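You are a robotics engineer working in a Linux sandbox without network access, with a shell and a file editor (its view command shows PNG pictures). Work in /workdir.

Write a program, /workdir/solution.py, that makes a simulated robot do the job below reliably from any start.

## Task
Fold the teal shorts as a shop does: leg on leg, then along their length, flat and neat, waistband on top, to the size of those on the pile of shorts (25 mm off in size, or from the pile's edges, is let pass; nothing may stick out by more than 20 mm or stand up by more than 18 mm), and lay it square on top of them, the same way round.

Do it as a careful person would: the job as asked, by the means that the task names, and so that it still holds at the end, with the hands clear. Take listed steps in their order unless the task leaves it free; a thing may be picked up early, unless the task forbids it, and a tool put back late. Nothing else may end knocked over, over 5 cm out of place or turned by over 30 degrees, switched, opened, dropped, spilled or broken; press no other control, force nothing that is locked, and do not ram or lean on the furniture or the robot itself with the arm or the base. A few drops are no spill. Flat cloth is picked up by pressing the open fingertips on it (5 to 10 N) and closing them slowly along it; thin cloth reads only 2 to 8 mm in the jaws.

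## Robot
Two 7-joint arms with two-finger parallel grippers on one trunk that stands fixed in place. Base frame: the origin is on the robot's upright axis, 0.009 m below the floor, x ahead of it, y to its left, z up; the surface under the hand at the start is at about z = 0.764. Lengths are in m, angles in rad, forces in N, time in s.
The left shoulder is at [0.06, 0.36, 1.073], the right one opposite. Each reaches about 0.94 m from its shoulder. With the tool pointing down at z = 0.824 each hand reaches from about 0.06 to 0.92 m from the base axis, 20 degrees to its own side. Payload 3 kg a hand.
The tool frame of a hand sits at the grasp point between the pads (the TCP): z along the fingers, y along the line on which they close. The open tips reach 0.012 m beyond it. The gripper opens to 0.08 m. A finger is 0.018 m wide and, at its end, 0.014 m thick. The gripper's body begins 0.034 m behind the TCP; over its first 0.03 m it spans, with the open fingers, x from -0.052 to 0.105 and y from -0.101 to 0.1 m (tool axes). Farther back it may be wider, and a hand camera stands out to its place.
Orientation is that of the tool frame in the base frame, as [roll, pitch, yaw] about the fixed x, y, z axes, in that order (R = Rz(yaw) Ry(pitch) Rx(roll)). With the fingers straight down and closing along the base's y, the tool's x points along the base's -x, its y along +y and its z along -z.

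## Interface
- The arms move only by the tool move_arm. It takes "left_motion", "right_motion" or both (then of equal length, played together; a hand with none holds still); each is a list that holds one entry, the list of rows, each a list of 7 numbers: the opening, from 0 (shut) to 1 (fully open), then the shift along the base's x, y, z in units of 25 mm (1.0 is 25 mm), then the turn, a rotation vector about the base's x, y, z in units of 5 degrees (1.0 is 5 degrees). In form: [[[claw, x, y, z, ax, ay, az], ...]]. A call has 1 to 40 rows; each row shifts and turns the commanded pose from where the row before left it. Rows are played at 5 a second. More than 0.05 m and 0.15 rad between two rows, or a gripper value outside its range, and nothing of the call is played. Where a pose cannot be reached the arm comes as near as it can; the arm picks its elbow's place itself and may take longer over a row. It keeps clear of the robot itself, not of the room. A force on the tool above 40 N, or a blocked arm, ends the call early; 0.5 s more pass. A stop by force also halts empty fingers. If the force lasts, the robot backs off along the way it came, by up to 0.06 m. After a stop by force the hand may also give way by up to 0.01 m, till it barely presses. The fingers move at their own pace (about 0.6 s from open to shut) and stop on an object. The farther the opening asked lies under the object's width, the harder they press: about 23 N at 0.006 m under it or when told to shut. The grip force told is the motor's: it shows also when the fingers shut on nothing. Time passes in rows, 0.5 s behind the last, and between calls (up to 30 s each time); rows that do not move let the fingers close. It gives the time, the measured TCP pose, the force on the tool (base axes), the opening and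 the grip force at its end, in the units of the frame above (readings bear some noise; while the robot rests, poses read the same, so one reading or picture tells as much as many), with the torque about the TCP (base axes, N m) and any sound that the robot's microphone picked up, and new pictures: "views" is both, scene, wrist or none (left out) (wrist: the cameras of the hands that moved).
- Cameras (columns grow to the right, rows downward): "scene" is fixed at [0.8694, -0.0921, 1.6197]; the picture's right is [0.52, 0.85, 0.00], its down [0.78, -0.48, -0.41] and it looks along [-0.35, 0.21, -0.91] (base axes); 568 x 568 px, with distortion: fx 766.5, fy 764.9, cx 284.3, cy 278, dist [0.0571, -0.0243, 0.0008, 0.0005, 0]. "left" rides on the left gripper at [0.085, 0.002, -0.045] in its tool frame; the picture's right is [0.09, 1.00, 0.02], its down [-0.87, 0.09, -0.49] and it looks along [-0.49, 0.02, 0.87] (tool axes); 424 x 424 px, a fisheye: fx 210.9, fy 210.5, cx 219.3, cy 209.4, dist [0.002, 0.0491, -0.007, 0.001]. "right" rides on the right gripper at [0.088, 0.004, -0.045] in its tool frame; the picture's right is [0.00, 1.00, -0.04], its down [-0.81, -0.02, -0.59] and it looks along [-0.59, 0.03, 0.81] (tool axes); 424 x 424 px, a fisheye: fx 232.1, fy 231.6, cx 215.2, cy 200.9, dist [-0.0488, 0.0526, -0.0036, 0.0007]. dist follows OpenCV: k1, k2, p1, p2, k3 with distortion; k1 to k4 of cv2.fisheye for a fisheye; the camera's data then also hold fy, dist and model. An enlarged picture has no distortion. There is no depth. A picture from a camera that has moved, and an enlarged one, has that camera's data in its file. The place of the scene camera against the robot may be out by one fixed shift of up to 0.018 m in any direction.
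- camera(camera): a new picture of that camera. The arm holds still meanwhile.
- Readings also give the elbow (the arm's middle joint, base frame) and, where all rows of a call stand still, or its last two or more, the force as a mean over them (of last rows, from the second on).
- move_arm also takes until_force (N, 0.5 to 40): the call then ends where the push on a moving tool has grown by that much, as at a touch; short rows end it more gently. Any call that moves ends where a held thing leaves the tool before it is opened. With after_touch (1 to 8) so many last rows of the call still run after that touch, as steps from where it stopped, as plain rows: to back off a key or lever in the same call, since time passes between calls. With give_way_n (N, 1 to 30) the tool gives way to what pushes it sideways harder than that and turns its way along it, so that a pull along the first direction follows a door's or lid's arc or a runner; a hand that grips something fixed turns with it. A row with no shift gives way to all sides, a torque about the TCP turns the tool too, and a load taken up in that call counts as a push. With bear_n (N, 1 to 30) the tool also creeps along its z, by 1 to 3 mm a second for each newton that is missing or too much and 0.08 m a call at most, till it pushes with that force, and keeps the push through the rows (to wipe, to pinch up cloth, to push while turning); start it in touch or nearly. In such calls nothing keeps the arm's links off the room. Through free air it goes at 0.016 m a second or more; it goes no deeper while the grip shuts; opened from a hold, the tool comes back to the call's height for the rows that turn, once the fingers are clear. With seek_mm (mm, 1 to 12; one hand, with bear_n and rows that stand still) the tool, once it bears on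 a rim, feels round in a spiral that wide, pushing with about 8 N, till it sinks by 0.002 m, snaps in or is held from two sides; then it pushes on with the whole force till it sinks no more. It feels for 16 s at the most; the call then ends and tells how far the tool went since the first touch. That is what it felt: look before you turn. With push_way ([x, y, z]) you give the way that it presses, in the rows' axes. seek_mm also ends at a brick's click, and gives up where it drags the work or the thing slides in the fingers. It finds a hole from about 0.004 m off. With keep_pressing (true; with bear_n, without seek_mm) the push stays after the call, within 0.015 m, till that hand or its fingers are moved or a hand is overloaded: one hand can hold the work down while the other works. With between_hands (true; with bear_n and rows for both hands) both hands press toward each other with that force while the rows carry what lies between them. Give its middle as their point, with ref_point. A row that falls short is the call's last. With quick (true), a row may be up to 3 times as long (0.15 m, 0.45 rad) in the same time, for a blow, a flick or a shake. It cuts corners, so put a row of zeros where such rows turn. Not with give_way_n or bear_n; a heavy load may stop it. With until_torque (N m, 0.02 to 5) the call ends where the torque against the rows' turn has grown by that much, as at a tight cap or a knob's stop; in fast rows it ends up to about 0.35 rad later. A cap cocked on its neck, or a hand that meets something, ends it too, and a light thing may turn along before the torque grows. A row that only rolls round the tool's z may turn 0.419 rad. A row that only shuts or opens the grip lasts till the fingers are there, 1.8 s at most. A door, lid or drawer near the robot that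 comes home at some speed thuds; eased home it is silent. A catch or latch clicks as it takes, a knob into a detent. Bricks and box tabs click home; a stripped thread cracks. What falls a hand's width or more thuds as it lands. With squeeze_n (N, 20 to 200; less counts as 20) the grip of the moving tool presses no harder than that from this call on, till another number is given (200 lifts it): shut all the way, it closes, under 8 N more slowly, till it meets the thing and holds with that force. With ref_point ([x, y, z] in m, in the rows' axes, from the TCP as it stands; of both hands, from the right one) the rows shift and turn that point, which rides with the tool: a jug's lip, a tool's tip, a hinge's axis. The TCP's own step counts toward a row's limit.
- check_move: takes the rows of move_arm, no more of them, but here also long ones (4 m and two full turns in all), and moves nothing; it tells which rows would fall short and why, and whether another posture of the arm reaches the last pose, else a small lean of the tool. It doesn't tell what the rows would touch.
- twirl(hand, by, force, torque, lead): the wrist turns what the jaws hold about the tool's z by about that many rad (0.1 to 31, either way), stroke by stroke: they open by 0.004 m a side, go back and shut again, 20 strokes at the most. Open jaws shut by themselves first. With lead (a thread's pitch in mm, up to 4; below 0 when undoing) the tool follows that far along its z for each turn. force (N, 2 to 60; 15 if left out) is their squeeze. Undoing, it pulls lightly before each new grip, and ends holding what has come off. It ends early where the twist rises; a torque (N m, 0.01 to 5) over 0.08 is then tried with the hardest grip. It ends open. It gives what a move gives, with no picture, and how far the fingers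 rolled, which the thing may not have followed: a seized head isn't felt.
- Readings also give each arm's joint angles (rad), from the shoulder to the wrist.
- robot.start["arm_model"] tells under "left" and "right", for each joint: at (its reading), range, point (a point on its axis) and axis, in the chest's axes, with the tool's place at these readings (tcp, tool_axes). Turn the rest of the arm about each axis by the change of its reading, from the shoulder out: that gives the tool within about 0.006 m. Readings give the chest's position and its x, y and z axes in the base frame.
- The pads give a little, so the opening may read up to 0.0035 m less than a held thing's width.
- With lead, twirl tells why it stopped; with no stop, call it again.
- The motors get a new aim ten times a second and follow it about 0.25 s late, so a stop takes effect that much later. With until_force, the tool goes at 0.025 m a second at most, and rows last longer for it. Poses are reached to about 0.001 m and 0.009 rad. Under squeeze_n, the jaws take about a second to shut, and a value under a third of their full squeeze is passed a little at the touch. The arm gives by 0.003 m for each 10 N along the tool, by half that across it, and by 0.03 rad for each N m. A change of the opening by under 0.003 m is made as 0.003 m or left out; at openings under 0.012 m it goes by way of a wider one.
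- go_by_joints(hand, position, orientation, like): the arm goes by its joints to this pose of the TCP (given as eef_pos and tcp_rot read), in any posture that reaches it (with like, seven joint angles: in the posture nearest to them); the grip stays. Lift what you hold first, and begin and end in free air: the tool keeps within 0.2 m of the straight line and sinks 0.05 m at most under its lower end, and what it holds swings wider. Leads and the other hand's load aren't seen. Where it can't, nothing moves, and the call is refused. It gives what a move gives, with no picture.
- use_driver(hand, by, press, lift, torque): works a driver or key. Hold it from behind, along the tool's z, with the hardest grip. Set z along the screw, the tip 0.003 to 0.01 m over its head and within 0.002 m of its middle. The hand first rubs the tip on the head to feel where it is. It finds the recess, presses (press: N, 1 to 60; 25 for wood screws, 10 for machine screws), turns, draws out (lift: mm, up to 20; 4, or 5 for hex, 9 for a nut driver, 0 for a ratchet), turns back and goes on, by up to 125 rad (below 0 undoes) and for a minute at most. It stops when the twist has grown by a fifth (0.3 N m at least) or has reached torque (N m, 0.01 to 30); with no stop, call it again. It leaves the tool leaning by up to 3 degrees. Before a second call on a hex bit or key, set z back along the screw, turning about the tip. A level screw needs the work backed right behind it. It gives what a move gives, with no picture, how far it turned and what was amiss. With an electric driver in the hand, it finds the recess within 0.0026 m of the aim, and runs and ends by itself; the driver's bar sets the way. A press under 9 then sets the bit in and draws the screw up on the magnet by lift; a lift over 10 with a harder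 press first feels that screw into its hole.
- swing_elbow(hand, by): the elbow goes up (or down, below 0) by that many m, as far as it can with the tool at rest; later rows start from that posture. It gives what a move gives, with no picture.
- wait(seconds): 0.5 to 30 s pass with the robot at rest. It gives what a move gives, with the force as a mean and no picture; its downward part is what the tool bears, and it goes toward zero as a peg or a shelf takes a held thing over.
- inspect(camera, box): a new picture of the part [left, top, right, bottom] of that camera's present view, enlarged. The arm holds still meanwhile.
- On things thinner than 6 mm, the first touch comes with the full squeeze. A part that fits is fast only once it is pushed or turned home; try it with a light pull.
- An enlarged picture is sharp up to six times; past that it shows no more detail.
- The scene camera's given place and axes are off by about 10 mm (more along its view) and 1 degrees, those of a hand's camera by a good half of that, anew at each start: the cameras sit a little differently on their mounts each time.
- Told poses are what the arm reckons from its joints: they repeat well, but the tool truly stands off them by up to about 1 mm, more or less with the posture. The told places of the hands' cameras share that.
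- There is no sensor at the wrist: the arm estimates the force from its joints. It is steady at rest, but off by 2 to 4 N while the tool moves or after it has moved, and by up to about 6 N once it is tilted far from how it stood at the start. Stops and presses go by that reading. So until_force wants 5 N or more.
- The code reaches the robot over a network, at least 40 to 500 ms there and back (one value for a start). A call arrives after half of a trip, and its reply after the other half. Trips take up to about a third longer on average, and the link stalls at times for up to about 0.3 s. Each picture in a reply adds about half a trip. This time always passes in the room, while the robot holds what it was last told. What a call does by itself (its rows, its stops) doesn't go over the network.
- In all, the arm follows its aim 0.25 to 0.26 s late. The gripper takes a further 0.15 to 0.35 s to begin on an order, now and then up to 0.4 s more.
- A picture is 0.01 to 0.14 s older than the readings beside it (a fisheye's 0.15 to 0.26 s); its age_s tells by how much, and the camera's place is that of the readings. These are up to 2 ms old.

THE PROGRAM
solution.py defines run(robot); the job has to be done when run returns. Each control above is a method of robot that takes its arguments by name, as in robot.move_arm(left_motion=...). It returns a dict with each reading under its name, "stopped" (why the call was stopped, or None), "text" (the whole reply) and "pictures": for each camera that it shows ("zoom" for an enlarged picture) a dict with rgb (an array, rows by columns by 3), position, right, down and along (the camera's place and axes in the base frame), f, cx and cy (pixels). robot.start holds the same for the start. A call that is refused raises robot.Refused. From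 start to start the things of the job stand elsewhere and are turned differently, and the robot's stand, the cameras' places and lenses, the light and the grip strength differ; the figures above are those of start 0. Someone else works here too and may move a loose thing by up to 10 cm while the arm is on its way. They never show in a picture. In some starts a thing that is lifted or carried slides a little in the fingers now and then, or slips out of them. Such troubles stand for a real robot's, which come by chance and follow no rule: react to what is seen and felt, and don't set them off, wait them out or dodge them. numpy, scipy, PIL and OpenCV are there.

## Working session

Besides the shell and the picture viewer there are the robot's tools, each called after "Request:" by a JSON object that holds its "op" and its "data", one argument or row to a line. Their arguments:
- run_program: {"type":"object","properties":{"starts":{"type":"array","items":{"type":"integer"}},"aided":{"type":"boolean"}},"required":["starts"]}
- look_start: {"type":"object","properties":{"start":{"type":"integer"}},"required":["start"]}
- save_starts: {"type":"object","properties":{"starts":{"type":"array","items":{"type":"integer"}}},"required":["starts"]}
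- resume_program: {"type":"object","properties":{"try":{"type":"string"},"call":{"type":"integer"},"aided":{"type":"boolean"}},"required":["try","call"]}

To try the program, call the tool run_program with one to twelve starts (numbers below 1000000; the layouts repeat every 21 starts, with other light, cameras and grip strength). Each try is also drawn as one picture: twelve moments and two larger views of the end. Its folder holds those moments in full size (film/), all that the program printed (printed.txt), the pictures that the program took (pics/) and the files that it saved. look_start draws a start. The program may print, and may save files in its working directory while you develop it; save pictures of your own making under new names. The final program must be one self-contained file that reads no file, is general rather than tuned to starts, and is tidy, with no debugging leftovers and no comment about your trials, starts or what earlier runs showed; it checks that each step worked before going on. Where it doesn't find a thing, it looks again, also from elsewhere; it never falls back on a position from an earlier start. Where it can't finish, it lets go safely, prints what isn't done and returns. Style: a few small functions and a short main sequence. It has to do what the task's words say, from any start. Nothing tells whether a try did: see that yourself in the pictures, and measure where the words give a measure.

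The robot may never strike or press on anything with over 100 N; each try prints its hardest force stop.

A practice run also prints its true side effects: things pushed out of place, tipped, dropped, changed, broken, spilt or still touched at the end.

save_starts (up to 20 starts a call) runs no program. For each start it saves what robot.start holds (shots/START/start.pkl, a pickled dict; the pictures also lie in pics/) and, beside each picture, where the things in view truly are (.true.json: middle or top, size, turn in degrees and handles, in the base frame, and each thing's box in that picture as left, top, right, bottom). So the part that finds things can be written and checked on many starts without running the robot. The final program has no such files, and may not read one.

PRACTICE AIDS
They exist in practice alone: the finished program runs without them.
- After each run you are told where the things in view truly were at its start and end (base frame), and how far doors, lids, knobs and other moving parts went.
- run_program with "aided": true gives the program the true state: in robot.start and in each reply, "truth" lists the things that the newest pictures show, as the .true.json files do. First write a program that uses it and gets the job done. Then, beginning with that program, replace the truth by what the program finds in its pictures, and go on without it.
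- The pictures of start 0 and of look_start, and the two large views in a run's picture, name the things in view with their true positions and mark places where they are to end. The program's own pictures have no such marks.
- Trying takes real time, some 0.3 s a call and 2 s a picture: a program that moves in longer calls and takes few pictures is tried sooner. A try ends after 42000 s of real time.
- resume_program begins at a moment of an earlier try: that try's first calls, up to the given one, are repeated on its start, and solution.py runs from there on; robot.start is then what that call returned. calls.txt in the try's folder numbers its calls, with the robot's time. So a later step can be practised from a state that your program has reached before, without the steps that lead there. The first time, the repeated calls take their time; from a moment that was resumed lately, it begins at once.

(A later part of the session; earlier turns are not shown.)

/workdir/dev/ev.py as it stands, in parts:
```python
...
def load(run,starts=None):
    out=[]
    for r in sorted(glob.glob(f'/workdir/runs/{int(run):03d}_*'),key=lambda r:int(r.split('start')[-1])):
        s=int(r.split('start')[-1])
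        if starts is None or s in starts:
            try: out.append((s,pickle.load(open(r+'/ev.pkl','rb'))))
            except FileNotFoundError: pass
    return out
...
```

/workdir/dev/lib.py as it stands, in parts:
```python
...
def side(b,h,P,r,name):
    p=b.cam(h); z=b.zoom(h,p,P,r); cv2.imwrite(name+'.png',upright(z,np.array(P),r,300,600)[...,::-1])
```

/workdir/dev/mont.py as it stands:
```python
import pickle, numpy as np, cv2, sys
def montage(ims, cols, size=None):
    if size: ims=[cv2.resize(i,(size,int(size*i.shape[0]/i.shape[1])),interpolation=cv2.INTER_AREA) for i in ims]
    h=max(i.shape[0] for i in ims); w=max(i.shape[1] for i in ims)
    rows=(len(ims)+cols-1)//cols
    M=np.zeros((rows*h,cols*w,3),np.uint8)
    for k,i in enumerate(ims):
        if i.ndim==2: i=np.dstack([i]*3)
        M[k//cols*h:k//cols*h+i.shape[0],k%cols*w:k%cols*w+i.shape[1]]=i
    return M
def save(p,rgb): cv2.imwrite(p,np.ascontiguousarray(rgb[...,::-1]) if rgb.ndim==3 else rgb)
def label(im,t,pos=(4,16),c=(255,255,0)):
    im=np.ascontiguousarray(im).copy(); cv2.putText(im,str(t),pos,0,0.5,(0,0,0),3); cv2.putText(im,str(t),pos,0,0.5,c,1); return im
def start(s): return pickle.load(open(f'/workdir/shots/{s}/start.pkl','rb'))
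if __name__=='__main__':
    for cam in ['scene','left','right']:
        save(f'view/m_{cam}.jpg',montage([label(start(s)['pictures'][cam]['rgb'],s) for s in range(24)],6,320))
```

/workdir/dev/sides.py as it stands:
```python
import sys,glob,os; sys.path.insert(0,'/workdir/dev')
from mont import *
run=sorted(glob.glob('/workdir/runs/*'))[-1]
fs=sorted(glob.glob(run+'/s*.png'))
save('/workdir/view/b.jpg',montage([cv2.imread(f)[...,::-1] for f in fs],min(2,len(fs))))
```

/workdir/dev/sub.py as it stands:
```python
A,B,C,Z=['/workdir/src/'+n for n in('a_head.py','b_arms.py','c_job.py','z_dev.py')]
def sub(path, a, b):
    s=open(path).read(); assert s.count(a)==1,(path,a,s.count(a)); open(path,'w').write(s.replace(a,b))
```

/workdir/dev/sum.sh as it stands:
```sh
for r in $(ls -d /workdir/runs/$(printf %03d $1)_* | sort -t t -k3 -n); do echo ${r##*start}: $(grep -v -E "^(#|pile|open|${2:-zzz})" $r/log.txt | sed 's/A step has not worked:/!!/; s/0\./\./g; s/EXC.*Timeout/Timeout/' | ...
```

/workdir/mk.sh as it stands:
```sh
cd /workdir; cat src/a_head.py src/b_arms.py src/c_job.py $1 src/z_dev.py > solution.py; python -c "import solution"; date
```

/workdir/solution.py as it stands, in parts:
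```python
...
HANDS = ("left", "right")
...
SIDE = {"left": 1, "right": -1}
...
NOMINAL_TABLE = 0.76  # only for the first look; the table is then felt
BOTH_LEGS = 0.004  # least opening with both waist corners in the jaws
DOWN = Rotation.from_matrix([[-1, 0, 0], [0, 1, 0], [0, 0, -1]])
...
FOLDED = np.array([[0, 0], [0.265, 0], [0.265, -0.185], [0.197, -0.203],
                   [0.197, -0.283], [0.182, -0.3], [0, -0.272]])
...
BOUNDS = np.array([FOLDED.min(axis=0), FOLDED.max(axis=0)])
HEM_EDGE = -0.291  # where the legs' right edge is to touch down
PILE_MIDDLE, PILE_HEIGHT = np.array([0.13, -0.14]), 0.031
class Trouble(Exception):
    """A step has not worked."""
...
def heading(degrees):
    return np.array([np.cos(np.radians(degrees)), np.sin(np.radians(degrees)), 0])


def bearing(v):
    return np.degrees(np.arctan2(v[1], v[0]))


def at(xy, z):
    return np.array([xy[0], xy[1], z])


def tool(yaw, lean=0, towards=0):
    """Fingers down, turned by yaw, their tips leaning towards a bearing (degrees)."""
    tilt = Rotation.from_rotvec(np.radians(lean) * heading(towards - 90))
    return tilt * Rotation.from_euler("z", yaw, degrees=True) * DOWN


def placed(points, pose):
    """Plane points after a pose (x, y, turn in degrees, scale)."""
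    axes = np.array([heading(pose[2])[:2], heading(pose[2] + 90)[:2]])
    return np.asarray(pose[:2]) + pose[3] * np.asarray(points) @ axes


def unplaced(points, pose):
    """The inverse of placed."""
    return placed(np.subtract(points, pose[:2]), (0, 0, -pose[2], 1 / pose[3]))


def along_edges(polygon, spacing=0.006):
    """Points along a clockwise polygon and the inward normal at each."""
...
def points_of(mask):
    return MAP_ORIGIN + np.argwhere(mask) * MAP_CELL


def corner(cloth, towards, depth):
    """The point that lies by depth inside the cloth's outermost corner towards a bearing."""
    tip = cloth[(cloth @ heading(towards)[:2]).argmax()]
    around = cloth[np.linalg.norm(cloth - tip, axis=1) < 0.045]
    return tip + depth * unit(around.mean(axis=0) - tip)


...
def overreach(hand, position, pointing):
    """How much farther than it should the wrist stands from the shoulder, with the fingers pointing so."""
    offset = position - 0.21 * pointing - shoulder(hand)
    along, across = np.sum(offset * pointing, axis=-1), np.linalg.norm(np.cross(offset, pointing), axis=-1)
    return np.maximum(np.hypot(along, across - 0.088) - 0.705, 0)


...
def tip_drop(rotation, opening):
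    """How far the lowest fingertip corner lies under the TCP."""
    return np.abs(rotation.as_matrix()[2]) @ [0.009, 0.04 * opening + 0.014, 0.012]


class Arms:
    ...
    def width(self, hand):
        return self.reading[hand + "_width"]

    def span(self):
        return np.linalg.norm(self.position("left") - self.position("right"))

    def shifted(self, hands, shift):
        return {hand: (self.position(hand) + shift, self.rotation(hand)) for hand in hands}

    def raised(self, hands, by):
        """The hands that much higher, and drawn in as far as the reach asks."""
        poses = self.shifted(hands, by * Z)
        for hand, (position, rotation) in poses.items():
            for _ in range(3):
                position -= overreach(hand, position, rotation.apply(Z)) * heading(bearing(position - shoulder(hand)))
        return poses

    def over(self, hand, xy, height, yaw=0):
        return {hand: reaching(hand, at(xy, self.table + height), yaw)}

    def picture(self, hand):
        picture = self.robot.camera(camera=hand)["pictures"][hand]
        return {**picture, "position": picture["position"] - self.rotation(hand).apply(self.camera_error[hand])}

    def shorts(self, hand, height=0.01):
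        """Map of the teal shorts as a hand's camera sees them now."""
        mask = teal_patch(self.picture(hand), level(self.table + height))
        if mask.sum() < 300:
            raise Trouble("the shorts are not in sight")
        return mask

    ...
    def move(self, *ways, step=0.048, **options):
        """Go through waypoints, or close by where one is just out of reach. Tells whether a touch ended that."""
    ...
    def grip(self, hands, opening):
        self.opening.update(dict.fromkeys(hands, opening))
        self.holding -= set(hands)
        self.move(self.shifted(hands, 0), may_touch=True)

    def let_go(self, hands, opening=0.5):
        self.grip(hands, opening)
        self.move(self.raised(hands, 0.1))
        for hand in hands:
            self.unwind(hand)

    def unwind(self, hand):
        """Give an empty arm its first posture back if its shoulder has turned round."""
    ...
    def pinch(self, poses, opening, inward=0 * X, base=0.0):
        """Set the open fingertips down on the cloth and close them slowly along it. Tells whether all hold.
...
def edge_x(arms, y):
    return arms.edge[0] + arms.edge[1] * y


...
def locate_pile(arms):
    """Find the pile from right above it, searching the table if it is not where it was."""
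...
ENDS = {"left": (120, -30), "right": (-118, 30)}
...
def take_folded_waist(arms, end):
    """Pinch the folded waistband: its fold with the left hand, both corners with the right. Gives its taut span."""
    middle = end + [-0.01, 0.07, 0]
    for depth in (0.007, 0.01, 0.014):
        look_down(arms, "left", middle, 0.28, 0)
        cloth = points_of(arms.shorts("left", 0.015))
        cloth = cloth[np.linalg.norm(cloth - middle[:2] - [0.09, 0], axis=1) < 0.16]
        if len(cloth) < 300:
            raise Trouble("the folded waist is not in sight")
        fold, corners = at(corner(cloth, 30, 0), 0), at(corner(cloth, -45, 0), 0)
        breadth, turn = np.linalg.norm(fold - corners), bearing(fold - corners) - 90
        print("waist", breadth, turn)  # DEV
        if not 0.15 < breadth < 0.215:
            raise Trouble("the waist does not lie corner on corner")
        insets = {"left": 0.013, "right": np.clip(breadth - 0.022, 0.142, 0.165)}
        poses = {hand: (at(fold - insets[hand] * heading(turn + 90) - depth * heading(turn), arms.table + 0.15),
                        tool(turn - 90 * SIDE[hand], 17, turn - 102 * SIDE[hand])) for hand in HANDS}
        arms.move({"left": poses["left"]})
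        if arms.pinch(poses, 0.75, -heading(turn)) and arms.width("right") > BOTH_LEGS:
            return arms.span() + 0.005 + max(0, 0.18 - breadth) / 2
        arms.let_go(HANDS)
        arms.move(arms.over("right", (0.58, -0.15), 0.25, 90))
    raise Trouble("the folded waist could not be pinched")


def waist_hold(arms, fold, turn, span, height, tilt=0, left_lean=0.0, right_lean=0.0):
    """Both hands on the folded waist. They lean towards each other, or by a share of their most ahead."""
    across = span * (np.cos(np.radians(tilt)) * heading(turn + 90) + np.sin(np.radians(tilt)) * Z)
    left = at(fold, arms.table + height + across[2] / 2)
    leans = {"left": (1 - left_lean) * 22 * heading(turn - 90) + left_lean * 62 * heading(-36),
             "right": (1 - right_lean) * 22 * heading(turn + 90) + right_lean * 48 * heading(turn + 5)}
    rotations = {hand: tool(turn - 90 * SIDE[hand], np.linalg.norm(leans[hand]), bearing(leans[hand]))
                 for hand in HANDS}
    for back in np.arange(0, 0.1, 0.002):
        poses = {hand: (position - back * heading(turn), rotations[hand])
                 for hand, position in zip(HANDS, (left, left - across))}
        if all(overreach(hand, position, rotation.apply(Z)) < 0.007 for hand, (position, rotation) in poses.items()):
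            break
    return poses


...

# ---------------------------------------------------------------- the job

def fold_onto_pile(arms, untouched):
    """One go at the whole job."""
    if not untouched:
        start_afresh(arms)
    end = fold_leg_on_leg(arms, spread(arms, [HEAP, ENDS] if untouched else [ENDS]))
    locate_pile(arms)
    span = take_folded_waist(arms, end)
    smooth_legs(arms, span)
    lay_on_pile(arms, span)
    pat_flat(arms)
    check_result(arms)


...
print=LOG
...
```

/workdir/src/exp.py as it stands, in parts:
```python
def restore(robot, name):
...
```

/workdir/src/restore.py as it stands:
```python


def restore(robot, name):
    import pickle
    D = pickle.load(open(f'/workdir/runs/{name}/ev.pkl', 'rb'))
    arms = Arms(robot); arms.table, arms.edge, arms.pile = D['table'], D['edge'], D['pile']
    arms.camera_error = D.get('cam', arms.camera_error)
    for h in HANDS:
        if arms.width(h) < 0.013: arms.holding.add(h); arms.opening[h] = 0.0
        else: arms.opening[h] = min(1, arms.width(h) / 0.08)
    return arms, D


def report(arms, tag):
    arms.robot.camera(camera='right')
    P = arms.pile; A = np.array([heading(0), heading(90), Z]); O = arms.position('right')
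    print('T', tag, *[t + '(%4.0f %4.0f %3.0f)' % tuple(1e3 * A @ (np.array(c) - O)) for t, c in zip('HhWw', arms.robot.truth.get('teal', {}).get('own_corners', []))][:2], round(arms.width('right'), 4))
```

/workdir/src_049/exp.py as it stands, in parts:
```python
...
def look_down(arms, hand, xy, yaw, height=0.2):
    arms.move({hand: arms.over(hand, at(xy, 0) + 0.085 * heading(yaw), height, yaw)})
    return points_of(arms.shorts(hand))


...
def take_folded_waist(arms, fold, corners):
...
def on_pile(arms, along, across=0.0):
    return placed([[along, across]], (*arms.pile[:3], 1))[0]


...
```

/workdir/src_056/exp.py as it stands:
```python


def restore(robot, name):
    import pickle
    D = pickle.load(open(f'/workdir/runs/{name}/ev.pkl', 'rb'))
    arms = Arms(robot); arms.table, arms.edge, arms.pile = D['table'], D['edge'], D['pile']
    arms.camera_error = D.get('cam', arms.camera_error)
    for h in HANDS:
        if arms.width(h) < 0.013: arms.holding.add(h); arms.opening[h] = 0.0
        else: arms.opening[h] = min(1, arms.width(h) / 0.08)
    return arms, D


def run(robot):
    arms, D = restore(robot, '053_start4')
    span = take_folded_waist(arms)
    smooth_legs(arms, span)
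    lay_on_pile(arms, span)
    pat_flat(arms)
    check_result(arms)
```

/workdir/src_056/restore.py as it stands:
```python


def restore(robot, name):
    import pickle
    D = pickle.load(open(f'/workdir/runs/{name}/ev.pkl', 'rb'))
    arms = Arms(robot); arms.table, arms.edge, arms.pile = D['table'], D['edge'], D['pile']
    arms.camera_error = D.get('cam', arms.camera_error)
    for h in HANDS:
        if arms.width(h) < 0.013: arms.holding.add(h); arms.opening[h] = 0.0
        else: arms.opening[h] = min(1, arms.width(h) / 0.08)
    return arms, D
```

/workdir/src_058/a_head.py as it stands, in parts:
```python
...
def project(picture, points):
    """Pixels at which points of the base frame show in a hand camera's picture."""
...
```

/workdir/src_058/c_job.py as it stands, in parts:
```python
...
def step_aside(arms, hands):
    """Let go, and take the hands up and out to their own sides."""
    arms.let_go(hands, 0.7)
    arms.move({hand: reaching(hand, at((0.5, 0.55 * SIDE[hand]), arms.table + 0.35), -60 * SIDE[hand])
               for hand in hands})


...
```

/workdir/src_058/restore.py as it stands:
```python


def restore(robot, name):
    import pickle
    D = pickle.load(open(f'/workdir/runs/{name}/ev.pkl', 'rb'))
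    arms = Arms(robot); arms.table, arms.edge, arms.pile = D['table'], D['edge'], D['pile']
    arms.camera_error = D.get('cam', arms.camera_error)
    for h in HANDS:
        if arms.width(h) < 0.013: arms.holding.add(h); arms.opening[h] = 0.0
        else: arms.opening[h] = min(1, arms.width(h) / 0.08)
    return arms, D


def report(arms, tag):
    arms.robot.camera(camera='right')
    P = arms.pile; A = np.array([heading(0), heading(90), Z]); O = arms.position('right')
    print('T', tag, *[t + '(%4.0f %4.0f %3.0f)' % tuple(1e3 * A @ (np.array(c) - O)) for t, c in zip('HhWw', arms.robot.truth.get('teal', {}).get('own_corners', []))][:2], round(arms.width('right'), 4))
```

```bash
cd /workdir && PYTHONPATH=dev python - <<'E'
from sub import *
s=open(C).read()
a=s.index("def waist_hold("); b=s.index("# ---------------------------------------------------------------- the job")
new='''def waist_hold(arms, fold, span, height, tilt):
    """Both hands on the folded waist. They lean towards each other, and ahead as far as the reach asks."""
    across = span * (np.cos(np.radians(tilt)) * Y + np.sin(np.radians(tilt)) * Z)
    for effort in np.arange(0, 3, 0.05):
        share, back = min(effort, 1), 0.05 * max(effort - 1, 0)
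        left = at(fold, arms.table + max(height, 0.03 + 0.045 * share)) - back * X
        leans = {"left": 25 * share * X - 22 * Y, "right": 42 * share * X + 22 * Y}
        poses = {hand: (position, tool(-90 * SIDE[hand], np.linalg.norm(leans[hand]), bearing(leans[hand])))
                 for hand, position in zip(HANDS, (left, left - across))}
        if all(overreach(hand, position, rotation.apply(Z)) < 0.007 for hand, (position, rotation) in poses.items()):
            break
    return poses


def smooth_legs(arms, span):
    """Draw the legs over the table's edge so that they lie flat on each other. Gives the middle of that place."""
    y = max(0.16, *placed(FOLDED[:2], arms.pile)[:, 1] + [0.3, 0.23])
    edge = edge_x(arms, y - 0.12)
    path = [(0.1, 0.5, 6), (-0.07, 0.52, 6), (-0.07, 0.09, 0), (0.16, 0.07, 0), (0.27, 0.07, 0), (0.35, 0.04, 0)]
    arms.move(arms.raised(HANDS, 0.14), *[waist_hold(arms, (edge + x, y), span, *rest) for x, *rest in path],
              step=0.04)
    if arms.width("right") < BOTH_CORNERS:
        raise Trouble("a waist corner slipped out of the fingers")
    arms.let_go(HANDS)
    arms.move(arms.over("right", (0.58, -0.25), 0.25, 90))
    return edge + 0.17, y - 0.12


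def find_flat_shorts(arms, middle):
    """Pose of the centre fold's end at the waistband, and the breadth where the cross fold is to be."""
    look_down(arms, "left", middle, 0.3, 0)
    cloth = points_of(arms.shorts("left"))
    end = corner(cloth, 35, 0)
    xs = end[0] - np.arange(0.04, 0.265, 0.01)
    strips = [cloth[abs(cloth[:, 0] - x) < 0.005, 1] for x in xs]
    if not all(map(len, strips)):
        raise Trouble("the shorts do not lie at full length")
    slope, offset = np.polyfit(xs, [strip.max() for strip in strips], 1)
    pose = (end[0], offset + slope * end[0], bearing([1, slope]), 1)
    along, across = unplaced(cloth, pose).T
    top = np.percentile(along[abs(across + 0.09) < 0.05], 96) + 0.012
    waist, breadth = (-np.percentile(across[abs(along - top + down) < 0.015], 1) for down in (0.03, UPPER_PART))
    print("flat", np.array(pose), top, waist, breadth, end[0] - edge_x(arms, end[1] - 0.2))  # DEV
    if not (0.15 < waist < 0.215 and 0.235 < breadth < 0.297 and across.max() < 0.03):
        raise Trouble("the legs do not lie on each other")
    return (*placed([top, 0], pose), *pose[2:]), breadth


def pat(arms, hand, spots, height):
    """Press the cloth down to a height above the table at each of some spots."""
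    arms.opening[hand] = 0.15

    def tips(spot, lift):
        position, rotation = arms.over(hand, spot, height + 0.025, -185 * SIDE[hand])[hand]
        return {hand: (at(position, arms.table + height + lift + tip_drop(rotation, 0.15)), rotation)}
    arms.move(arms.over(hand, spots[0], 0.18, -100 * SIDE[hand]), tips(spots[0], 0.1))
    arms.move(*[tips(spot, lift) for spot in spots for lift in (0.045, 0, 0, 0.045)], step=0.03)
    arms.move(arms.raised([hand], 0.06), arms.over(hand, spots[-1], 0.22, -100 * SIDE[hand]))


def crease_centre_fold(arms, middle):
    """Pat the waistband and the centre fold down."""
    spots = [*[(-0.02, across) for across in np.arange(-0.16, -0.03, 0.035)],
             *[(along, -0.014) for along in np.arange(-0.02, -0.28, -0.032)]]
    pat(arms, "left", placed(spots, find_flat_shorts(arms, middle)[0]), 0.003)


def take_cross_fold(arms, middle):
    """Pinch up both legs at both ends of the cross fold. Gives how far across the pile each hand belongs."""
    for insets in ((0.018, 0.032), (0.02, 0.045), (0.015, 0.06)):
        pose, breadth = find_flat_shorts(arms, middle)
        across = {"left": -insets[0], "right": insets[1] - breadth}
        spots = {hand: placed([-UPPER_PART, across[hand]], pose) for hand in HANDS}
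        short = max(0, *[edge_x(arms, y) + 0.046 - x for x, y in spots.values()])
        print("short", short)  # DEV
        if short > 0.015:
            raise Trouble("the shorts do not lie far enough on the table")
        poses = {hand: (at(spots[hand], arms.table + 0.15) + short * X,
                        tool(pose[2] - 90 * SIDE[hand], 5, pose[2] - 90 * SIDE[hand])) for hand in HANDS}
        arms.move({"left": poses["left"]})
        if arms.pinch(poses, 0.95, base=0.001) and min(map(arms.width, HANDS)) > BOTH_LEGS:
            return {hand: across[hand] + (breadth + FOLDED[-1, 1]) / 2 + 0.002 * SIDE[hand] for hand in HANDS}
        print("one leg", arms.width("left"), arms.width("right"))  # DEV
        arms.move(arms.shifted(HANDS, -0.013 * Z), step=0.005, may_touch=True)
        arms.let_go(HANDS, 0.95)
        arms.move(arms.over("right", (0.58, -0.25), 0.25, 90))
    raise Trouble("both legs could not be pinched up together")


# ---------------------------------------------------------------- laying them on the pile

# Ways of the cross fold over the pile: along it, height above it, and the leans of the left and the right hand.
HANG = [(0.02, 0.28, 40, 30)]
SWING_OUT = [(0.205, 0.28, 58, 40), (0.22, 0.24, 58, 40), (0.2, 0.15, 58, 35), (0.12, 0.13, 45, 30)]
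SET_DOWN = [(0.06, 0.08, 32, 30), (0.022, 0.03, 30, 30)]
WITHDRAW = [(-0.015, 0.06, 30, 30), (-0.015, 0.15, 30, 30)]


def carry_fold(arms, across, path, **options):
    turn = arms.pile[2]
    arms.move(*[{hand: (at(on_pile(arms, along, across[hand]), arms.table + PILE_HEIGHT + height),
                        tool(turn - 90 * SIDE[hand], lean, towards))
                 for hand, lean, towards in zip(HANDS, leans, (-33, turn))} for along, height, *leans in path],
              **options)


def lay_on_pile(arms, across):
    """Lift the cross fold so that both parts hang from it, and trail them onto the pile from its far side."""
    arms.move(arms.raised(HANDS, 0.29), step=0.04)
    carry_fold(arms, across, HANG, step=0.035)
    if min(map(arms.width, HANDS)) < BOTH_LEGS:
        raise Trouble("a leg slipped out of the fingers")
    arms.robot.wait(seconds=1)
    arms.picture("right")  # DEV
    carry_fold(arms, across, SWING_OUT, step=0.1, quick=True)
    arms.picture("right")  # DEV
    carry_fold(arms, across, SET_DOWN, step=0.02)
    arms.grip(HANDS, 0.4)
    carry_fold(arms, across, WITHDRAW, step=0.035)
    arms.move(arms.over("left", (0.6, 0.35), 0.3, -80))
    arms.unwind("right")


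def folded_bounds(arms):
    """The near right and the far left corner of the box round the folded shorts, given as FOLDED is."""
    look_down(arms, "right", placed(PILE_MIDDLE, arms.pile) - [0, 0.09], 0.31, 90)
    return np.percentile(unplaced(points_of(arms.shorts("right", PILE_HEIGHT + 0.008)), arms.pile), [0.2, 99.8], axis=0)


def pat_flat(arms):
    """Pat the folded shorts down along their edges and over their middle."""
    low, high = bounds = folded_bounds(arms)
    print("before pat", bounds - BOUNDS)  # DEV
    if abs(bounds - BOUNDS).max() > 0.04:
        raise Trouble("the shorts do not lie square on the pile")
    points, normals = along_edges(FOLDED, 0.035)
    points = low + (points - BOUNDS[0]) / np.ptp(FOLDED, axis=0) * (high - low) + 0.018 * normals
    spots = [*PILE_MIDDLE + [[0.05, -0.02], [-0.04, -0.06], [-0.04, 0.05], [0.05, 0.06]], *points]
    pat(arms, "right", [on_pile(arms, *spot) for spot in spots], PILE_HEIGHT + 0.005)


def check_result(arms):
    """Compare the edges and the size of the folded shorts with those of the pile under them."""
    off = folded_bounds(arms) - BOUNDS
    print("RESULT near/right, far/left", off)  # DEV
    if abs(off).max() > 0.021 or abs(off[1] - off[0]).max() > 0.025:
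        raise Trouble("the shorts do not lie square on the pile")


'''
open(C,'w').write(s[:a]+new+s[b:])
sub(C,"""arms.width("right") > BOTH_LEGS:
            return arms.span()""","""arms.width("right") > BOTH_CORNERS:
            return arms.span()""")
sub(A,"BOTH_LEGS = 0.004  # least opening with both waist corners in the jaws","BOTH_CORNERS, BOTH_LEGS = 0.004, 0.0058  # least openings with both waist corners, or a fold of both legs, in the jaws")
sub(A,"HEM_EDGE = -0.291  # where the legs' right edge is to touch down","UPPER_PART = 0.266  # from the waistband to the cross fold")
sub(C,"""    span = take_folded_waist(arms, end)
    smooth_legs(arms, span)
    lay_on_pile(arms, span)
""","""    middle = smooth_legs(arms, take_folded_waist(arms, end))
    crease_centre_fold(arms, middle)
    locate_pile(arms)
    arms.move(arms.over("right", (0.58, -0.25), 0.25, 90))
    lay_on_pile(arms, take_cross_fold(arms, middle))
""")
sub(C,"""[ENDS]))
    locate_pile(arms)
""","""[ENDS]))
""")
E
cat > dev/fin.py <<'E'
"truth of the lay: hang, landing, before and after the pat"
import sys; sys.path[:0]=['/workdir/dev','/workdir']
from ev import *
import solution as S
for s,D in load(sys.argv[1]):
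    P=D['pile']; A=np.array([S.heading(P[2]),S.heading(P[2]+90),[0,0,1]]); O=np.array([P[0],P[1],D['table']+0.031]); out=[]
    for k,e in enumerate(D['ev']):
        if e[0]=='read': rd=e[3]
        if e[0]!='pic' or 'teal' not in e[5]: continue
        T=e[5]['teal']; c=1e3*(np.array(T['own_corners'])-O)@A.T; R=1e3*A@(np.array(rd['right_eef_pos'])-O)
        if 'take_cross' in e[2]: out.append('flat H-h %.0f,%.0f w-W %.0f,%.0f top%.0f'%((c[0]-c[1])@[1,0,1],(c[0]-c[1])[1],*(c[3]-c[2])[:2],1e3*(T['top_z']-D['table'])))
        elif 'lay_on' in e[2] and R[2]<200: out.append('j%.1f,%.1f land %.0f %.0f %.0f %.0f'%(1e3*rd['left_width'],1e3*rd['right_width'],*c[:,0]))
        elif 'pat_flat' in e[2]: out.append('top%.0f'%(1e3*(T['top_z']-O[2])))
        elif 'check_result' in e[2]:
            b=lambda T:(lambda q:np.r_[q.min(0),q.max(0)])((1e3*(np.array(T['corners'])-O)@A.T)[:,:2])
            out.append('\n    END H%.0f,%.0f h%.0f,%.0f W%.0f,%.0f w%.0f,%.0f'%tuple(c[:,:2].ravel())+' top%.0f'%(1e3*(T['top_z']-O[2]))+(' off %s'%np.round(b(T)-b(e[5]['beige'])) if 'beige' in e[5] else ''))
    print(s,*out)
E
cat src/restore.py - > src/exp.py <<'E'


def run(robot):
    arms, D = restore(robot, '058_start9')
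    middle = smooth_legs(arms, arms.span() + 0.005)
    crease_centre_fold(arms, middle)
    locate_pile(arms)
    arms.move(arms.over("right", (0.58, -0.25), 0.25, 90))
    lay_on_pile(arms, take_cross_fold(arms, middle))
    pat_flat(arms)
    check_result(arms)
E
sh mk.sh src/exp.py; python dev/fin.py 58 | grep END
```

```text
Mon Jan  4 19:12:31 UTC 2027
    END H184,-293 h216,-270 W261,-186 w261,-190 top25 off [ -4.  14. -11. -10.]
    END H187,-266 h200,-281 W270,-180 w266,-163 top26 off [11. 11.  9.  8.]
    END H166,-225 h186,-290 W272,-168 w272,-163 top30 off [-5.  7.  1.  3.]
    END H144,-248 h166,-290 W262,-189 w255,-174 top31 off [-16.  10.   6.  -4.]
    END H181,-273 h223,-275 W257,-176 w261,-171 top37 off [ 9. 18. -8. -5.]
    END H160,-160 h199,-284 W257,-170 w263,-182 top34 off [ 4. 11. -5. -4.]
    END H160,-224 h205,-289 W268,-171 w266,-176 top33 off [-17.  13.  -3.   5.]
    END H168,-191 h161,-338 W265,-180 w253,-176 top33 off [-16. -37. -11.   8.]
    END H128,-196 h217,-278 W263,-186 w273,-177 top32 off [-28.  24.  -5.   3.]
    END H178,-220 h166,-289 W270,-171 w251,-177 top33 off [-17.  -3. -12.  -1.]
    END H170,-285 h185,-293 W258,-174 w256,-176 top34 off [-19.   5.  -6.   0.]
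```

Request:
{"op": "resume_program", "data": {
  "try": "058_start9",
  "call": 122,
  "aided": true
}}

```text
start 9: the program ran to its end; ended at 380 s after 45 calls; force stops 0; side effects: none; picture: runs/063_start9/film.png
truly, at the start (base frame, m): teal shorts middle [0.71, 0.169, 0.793], its own corners (two of the hem, then the upper outer ends) [[0.658, 0.204, 0.762], [0.688, 0.096, 0.762], [0.666, 0.077, 0.786], [0.615, 0.203, 0.765]], the middle of its top edge [0.709, 0.083, 0.806], 19% lying open; folded beige shorts middle [0.725, -0.24, 0.784]; folded blue shorts middle [0.721, -0.246, 0.768]
truly, at the end (base frame, m): teal shorts middle [0.72, -0.233, 0.8], its own corners (two of the hem, then the upper outer ends) [[0.764, -0.273, 0.797], [0.84, -0.364, 0.799], [0.869, -0.25, 0.795], [0.866, -0.274, 0.803]], the middle of its top edge [0.839, -0.092, 0.802], 30% lying open; folded beige shorts middle [0.724, -0.24, 0.782]; folded blue shorts middle [0.721, -0.246, 0.768]
```

```bash
cd /workdir && R=$(ls runs | tail -1); N=$((10#${R%%_*})); sh dev/sum.sh $N; python dev/fin.py $N; python dev/ev.py $N 'f=find_flat|folded_b' res=0.002 cols=4 'x=(0.42,0.92)' 'y=(-0.45,0.3)' dz=0.039
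```

```text
9: flat [.846, .196, 4.188, 1.0] -.002 .189 .237 .373 flat [.846, .197, 4.272, 1.0] -.002 .19 .237 .374 short 0 before pat [[-.004, .014], [.001, .003]] RESULT near/right, far/left [[-.002, .012], [.001, .002]]
9 flat H-h -14,62 w-W 4,-12 top31 j7.7,8.0 land 180 256 301 303 top47 
    END H160,-173 h229,-269 W266,-157 w261,-181 top38 off [ 5. 28. -4.  8.]
```

View /workdir/view/a.jpg

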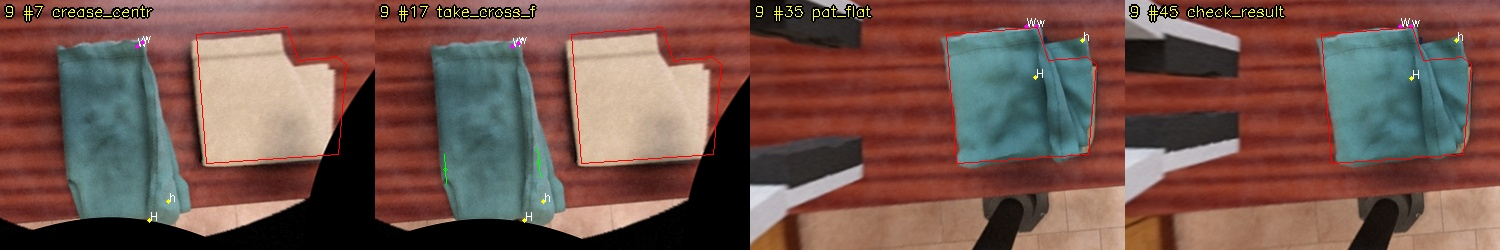

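```bash
cd /workdir && cat >> src/restore.py <<'E'


def flatrep(arms, tag):
    arms.robot.camera(camera='scene')
    T = arms.robot.truth['teal']; c = 1e3 * np.array(T['own_corners'])
    print('T', tag, 'H-h', c[0] - c[1], 'w-W', c[3] - c[2], 'top', round(1e3 * (T['top_z'] - arms.table)))
E
cat src/restore.py - > src/exp.py <<'E'


def wipe_flat(arms, pose, alongs, gap):
    arms.opening.update(left=0.6, right=0.6)

    def tips(hand, along, across, height):
        rotation = tool(pose[2] - 90 * SIDE[hand], 18, pose[2] - 90 * SIDE[hand])
        return {hand: (at(placed([along, across], pose), arms.table + height + tip_drop(rotation, 0.6)), rotation)}
    arms.move(tips("left", alongs[0], -0.012, 0.1))
    arms.move(tips("right", alongs[0], -0.25, 0.1))
    for along in alongs:
        arms.move(tips("left", along, -0.012, 0.04) | tips("right", along, -0.15, 0.04))
        arms.move(tips("left", along, -0.012, 0.002) | tips("right", along, -0.15, gap), tips("right", along, -0.205 + 0.27 * along, gap), step=0.015)
        arms.move(arms.raised(HANDS, 0.04))
    arms.move(arms.raised(HANDS, 0.08), arms.over("right", (0.58, -0.25), 0.25, 90))


def run(robot):
    arms, D = restore(robot, '058_start9')
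    middle = (0.64, 0.07)
    for gap in (0.008, 0.006):
        pose = find_flat_shorts(arms, middle)[0]
        wipe_flat(arms, pose, (-0.17, -0.3), gap)
        flatrep(arms, gap)
    find_flat_shorts(arms, middle)
E
sed -i 's/0.235 < breadth/0.22 < breadth/' src/c_job.py; sh mk.sh src/exp.py
```

```text
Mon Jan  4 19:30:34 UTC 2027
```

Request:
{"op": "resume_program", "data": {
  "try": "063_start9",
  "call": 128,
  "aided": true
}}

```text
start 9: the program ran to its end; ended at 292 s after 26 calls; force stops 0; side effects: none; picture: runs/064_start9/film.png
truly, at the start (base frame, m): teal shorts middle [0.71, 0.169, 0.793], its own corners (two of the hem, then the upper outer ends) [[0.658, 0.204, 0.762], [0.688, 0.096, 0.762], [0.666, 0.077, 0.786], [0.615, 0.203, 0.765]], the middle of its top edge [0.709, 0.083, 0.806], 19% lying open; folded beige shorts middle [0.725, -0.24, 0.784]; folded blue shorts middle [0.721, -0.246, 0.768]
truly, at the end (base frame, m): teal shorts middle [0.619, 0.049, 0.757], its own corners (two of the hem, then the upper outer ends) [[0.446, -0.122, 0.681], [0.471, -0.077, 0.662], [0.841, 0.02, 0.776], [0.849, 0.004, 0.777]], the middle of its top edge [0.838, 0.178, 0.779], 43% lying open; folded beige shorts middle [0.725, -0.24, 0.784]; folded blue shorts middle [0.721, -0.246, 0.768]
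```

```bash
cd /workdir && R=$(ls runs | tail -1); N=$((10#${R%%_*})); sh dev/sum.sh $N; grep wipe runs/$R/log.txt | cut -c1-170 | sed -n '4p;7p;13p;16p'; python dev/ev.py $N 'f=find_flat|folded_b' res=0.0012 cols=4 'x=(0.42,0.9)' 'y=(-0.15,0.27)' dz=0.01
```

```text
9: flat [.843, .196, 4.289, 1.0] .001 .188 .237 .37 T .008 H-h [-26.0, -44.0, 2.0] w-W [8.0, -15.0, .0] top 26 flat [.846, .193, 2.919, 1.0] -.003 .194 .273 .373 T .006 H-h [-25.0, -45.0, 19.0] w-W [8.0, -16.0, 1.0] top 26 flat [.846, .192, 3.173, 1.0] -.006 .194 .274 .373
#6 25|258 wipe_flat l(0.676 0.171 0.780) F5 w48.3 r(0.693 -0.066 0.783) F3 w48.3  
#9 63|264 wipe_flat l(0.546 0.162 0.779) F8 w47.9 r(0.566 -0.111 0.783) F1 w48.3  
#18 110|281 wipe_flat l(0.674 0.172 0.780) F8 w48.3 r(0.685 -0.066 0.781) F2 w48.3  
#21 138|286 wipe_flat l(0.545 0.166 0.779) F6 w47.9 r(0.558 -0.109 0.781) F3 w48.3  
```

View /workdir/view/a.jpg

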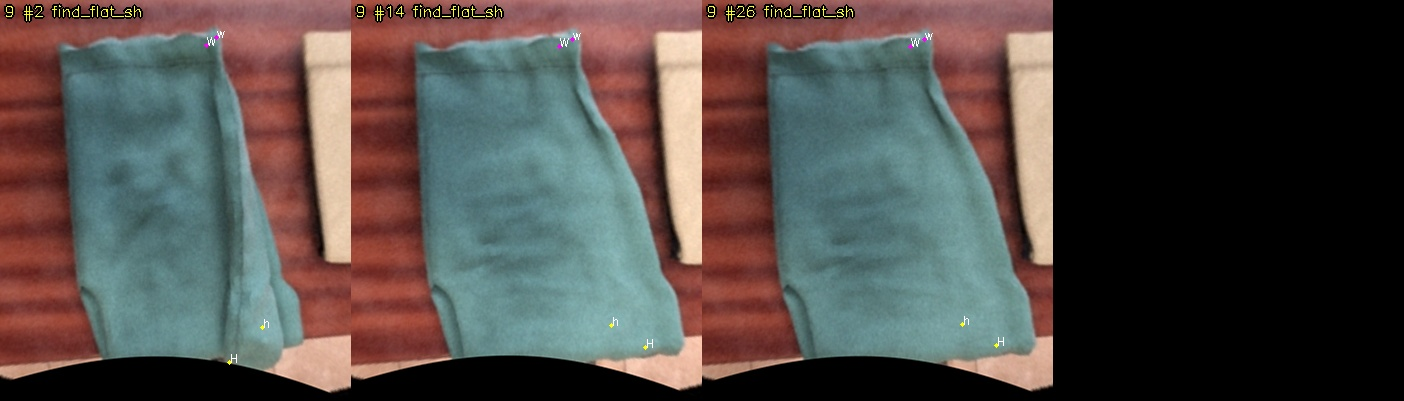

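```bash
cd /workdir && PYTHONPATH=dev python - <<'E'
from sub import *
sub(C,'''def crease_centre_fold(arms, middle):
    """Pat the waistband and the centre fold down."""
''','''def wipe_flat(arms, pose):
    """Hold the centre fold down and brush out towards the side seam, which turns a curled edge back."""
    arms.opening.update(left=0.6, right=0.6)

    def tips(hand, along, across, height):
        rotation = tool(pose[2] - 90 * SIDE[hand], 18, pose[2] - 90 * SIDE[hand])
        return {hand: (at(placed([along, across], pose), arms.table + height + tip_drop(rotation, 0.6)), rotation)}
    arms.move(tips("left", -0.16, -0.012, 0.1))
    arms.move(tips("right", -0.16, -0.25, 0.1))
    for along in (-0.16, -0.275):
        arms.move(tips("left", along, -0.012, 0.04) | tips("right", along, -0.15, 0.04))
        arms.move(tips("left", along, -0.012, 0.002) | tips("right", along, -0.15, 0.008),
                  tips("right", along, -0.205 + 0.25 * along, 0.008), step=0.015)
        arms.move(arms.raised(HANDS, 0.04))
    arms.move(arms.raised(HANDS, 0.08), arms.over("right", (0.58, -0.25), 0.25, 90))


def crease_centre_fold(arms, pose):
    """Pat the waistband and the centre fold down."""
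''')
sub(C,"placed(spots, find_flat_shorts(arms, middle)[0])","placed(spots, pose)")
sub(C,"""    crease_centre_fold(arms, middle)
""","""    pose = find_flat_shorts(arms, middle)[0]
    wipe_flat(arms, pose)
    crease_centre_fold(arms, pose)
""")
sub(C,"""    for insets in ((0.018, 0.032), (0.02, 0.045), (0.015, 0.06)):""","""    for depths in ((-0.018, -0.215), (-0.02, -0.2), (-0.015, -0.19)):""")
sub(C,"""across = {"left": -insets[0], "right": insets[1] - breadth}""","""across = dict(zip(HANDS, depths))""")
sub(C,"0.22 < breadth","0.2 < breadth")
E
cat >> src/restore.py <<'E'


def sides(arms):
    "side views of the pile with height marks"
    t = arms.pile[2]; n = 0
    for hand, cam, yaw, target in (("right", (-0.17, -0.14), t, (0, -0.14)), ("left", (0.12, 0.17), t - 90, (0.12, 0)), ("right", (0.12, -0.45), t + 90, (0.12, -0.28))):
        R = tool(yaw, 22, yaw); c = at(on_pile(arms, *cam), arms.table + 0.085); p = c - R.apply([0.087, 0, -0.045])
        arms.move({hand: (p + 0.15 * Z, R)}, {hand: (p + 0.012 * Z, R)})
        pic = arms.picture(hand); o = at(on_pile(arms, *target), arms.table + 0.031)
        v, u = np.indices((280, 800)); grid = o + (u - 400)[..., None] * 0.0005 * heading(yaw - 90) + (180 - v)[..., None] * 0.0005 * Z
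        im = cv2.remap(np.asarray(pic['rgb']), project(pic, grid), None, cv2.INTER_CUBIC)
        for h in (0, 16, 34): im[180 - 2 * h, ::6] = (255, 0, 0)
        cv2.imwrite(f's{len(_EV):04d}.png', im[..., ::-1])
        arms.move(arms.raised([hand], 0.15)); step_aside(arms, [hand])
E
cat src/restore.py - > src/exp.py <<'E'


def run(robot):
    arms, D = restore(robot, '058_start9')
    middle = (0.64, 0.07)
    crease_centre_fold(arms, find_flat_shorts(arms, middle)[0])
    lay_on_pile(arms, take_cross_fold(arms, middle))
    sides(arms)
    pat_flat(arms)
    sides(arms)
    check_result(arms)
E
sh mk.sh src/exp.py; tail -1 runs/064_start9/calls.txt
```

```text
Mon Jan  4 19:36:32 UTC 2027
154 292.1 s camera
```

Request:
{"op": "resume_program", "data": {
  "try": "064_start9",
  "call": 140,
  "aided": true
}}

```text
start 9: the program ran to its end; ended at 462 s after 73 calls; force stops 0; side effects: none; picture: runs/065_start9/film.png
truly, at the start (base frame, m): teal shorts middle [0.71, 0.169, 0.793], its own corners (two of the hem, then the upper outer ends) [[0.658, 0.204, 0.762], [0.688, 0.096, 0.762], [0.666, 0.077, 0.786], [0.615, 0.203, 0.765]], the middle of its top edge [0.709, 0.083, 0.806], 19% lying open; folded beige shorts middle [0.725, -0.24, 0.784]; folded blue shorts middle [0.721, -0.246, 0.768]
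truly, at the end (base frame, m): teal shorts middle [0.722, -0.23, 0.799], its own corners (two of the hem, then the upper outer ends) [[0.803, -0.354, 0.793], [0.835, -0.351, 0.802], [0.87, -0.259, 0.791], [0.864, -0.279, 0.801]], the middle of its top edge [0.844, -0.099, 0.804], 30% lying open; folded beige shorts middle [0.723, -0.24, 0.782]; folded blue shorts middle [0.721, -0.246, 0.768]
```

```bash
cd /workdir && R=$(ls runs | tail -1); N=$((10#${R%%_*})); sh dev/sum.sh $N; python dev/fin.py $N; python dev/sides.py
```

```text
9: flat [.843, .19, 2.97, 1.0] -.002 .193 .275 .37 flat [.846, .193, 3.613, 1.0] -.004 .195 .272 .373 short 0 before pat [[-.002, .004], [-.002, .007]] RESULT near/right, far/left [[-.001, .004], [-.002, .003]]
9 flat H-h -10,-42 w-W 4,-15 top20 j6.6,7.3 land 219 251 302 303 top40 
    END H192,-255 h225,-254 W266,-165 w259,-185 top28 off [ 6. 17.  6.  3.]
```

View /workdir/view/b.jpg

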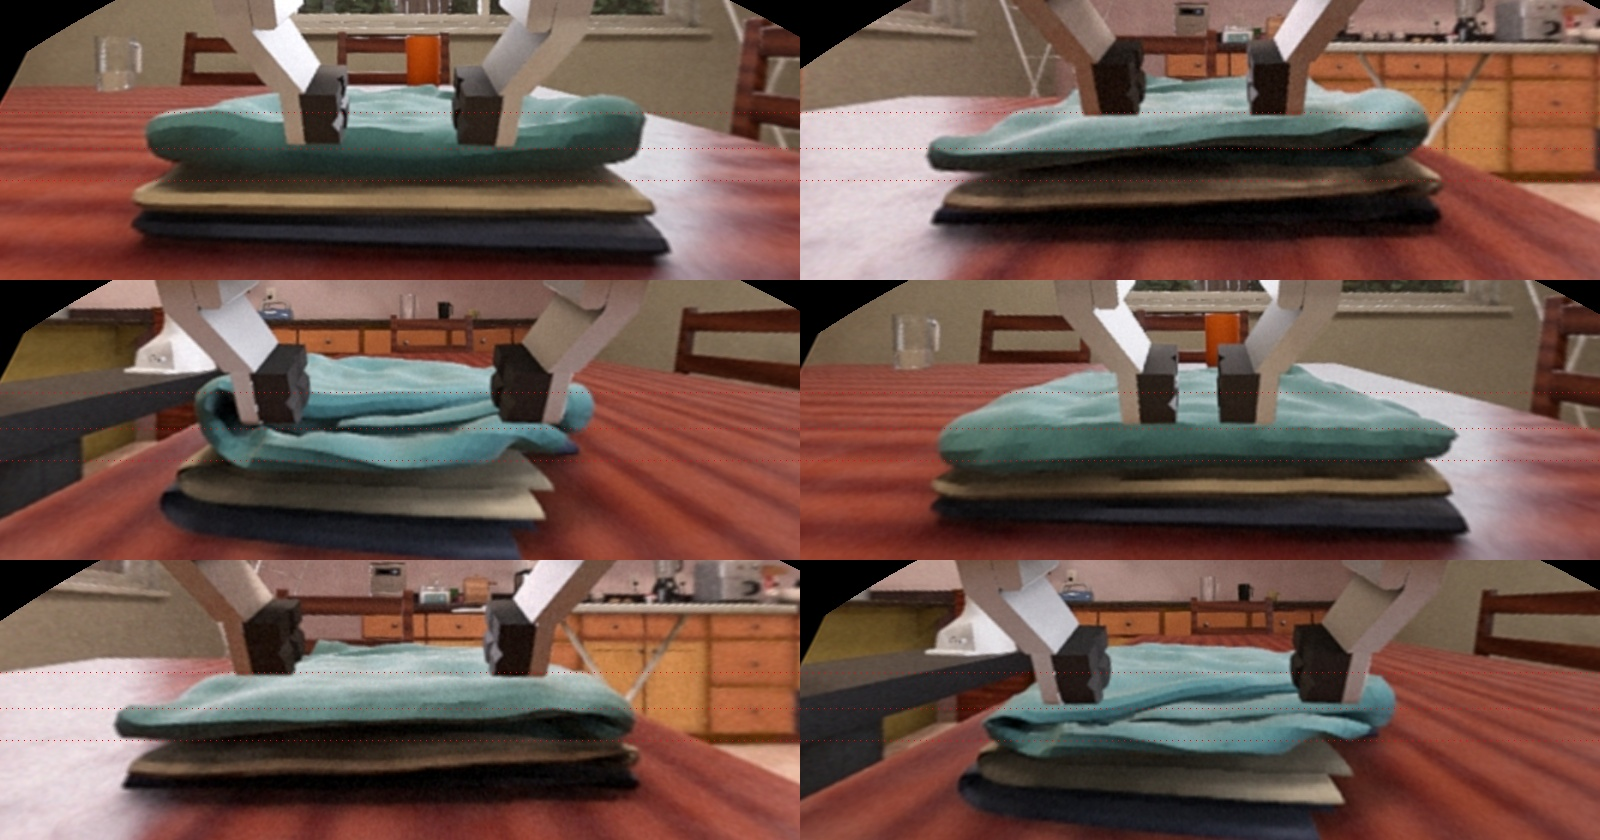

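```bash
cd /workdir && sh mk.sh
```

```text
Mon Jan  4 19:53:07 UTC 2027
```

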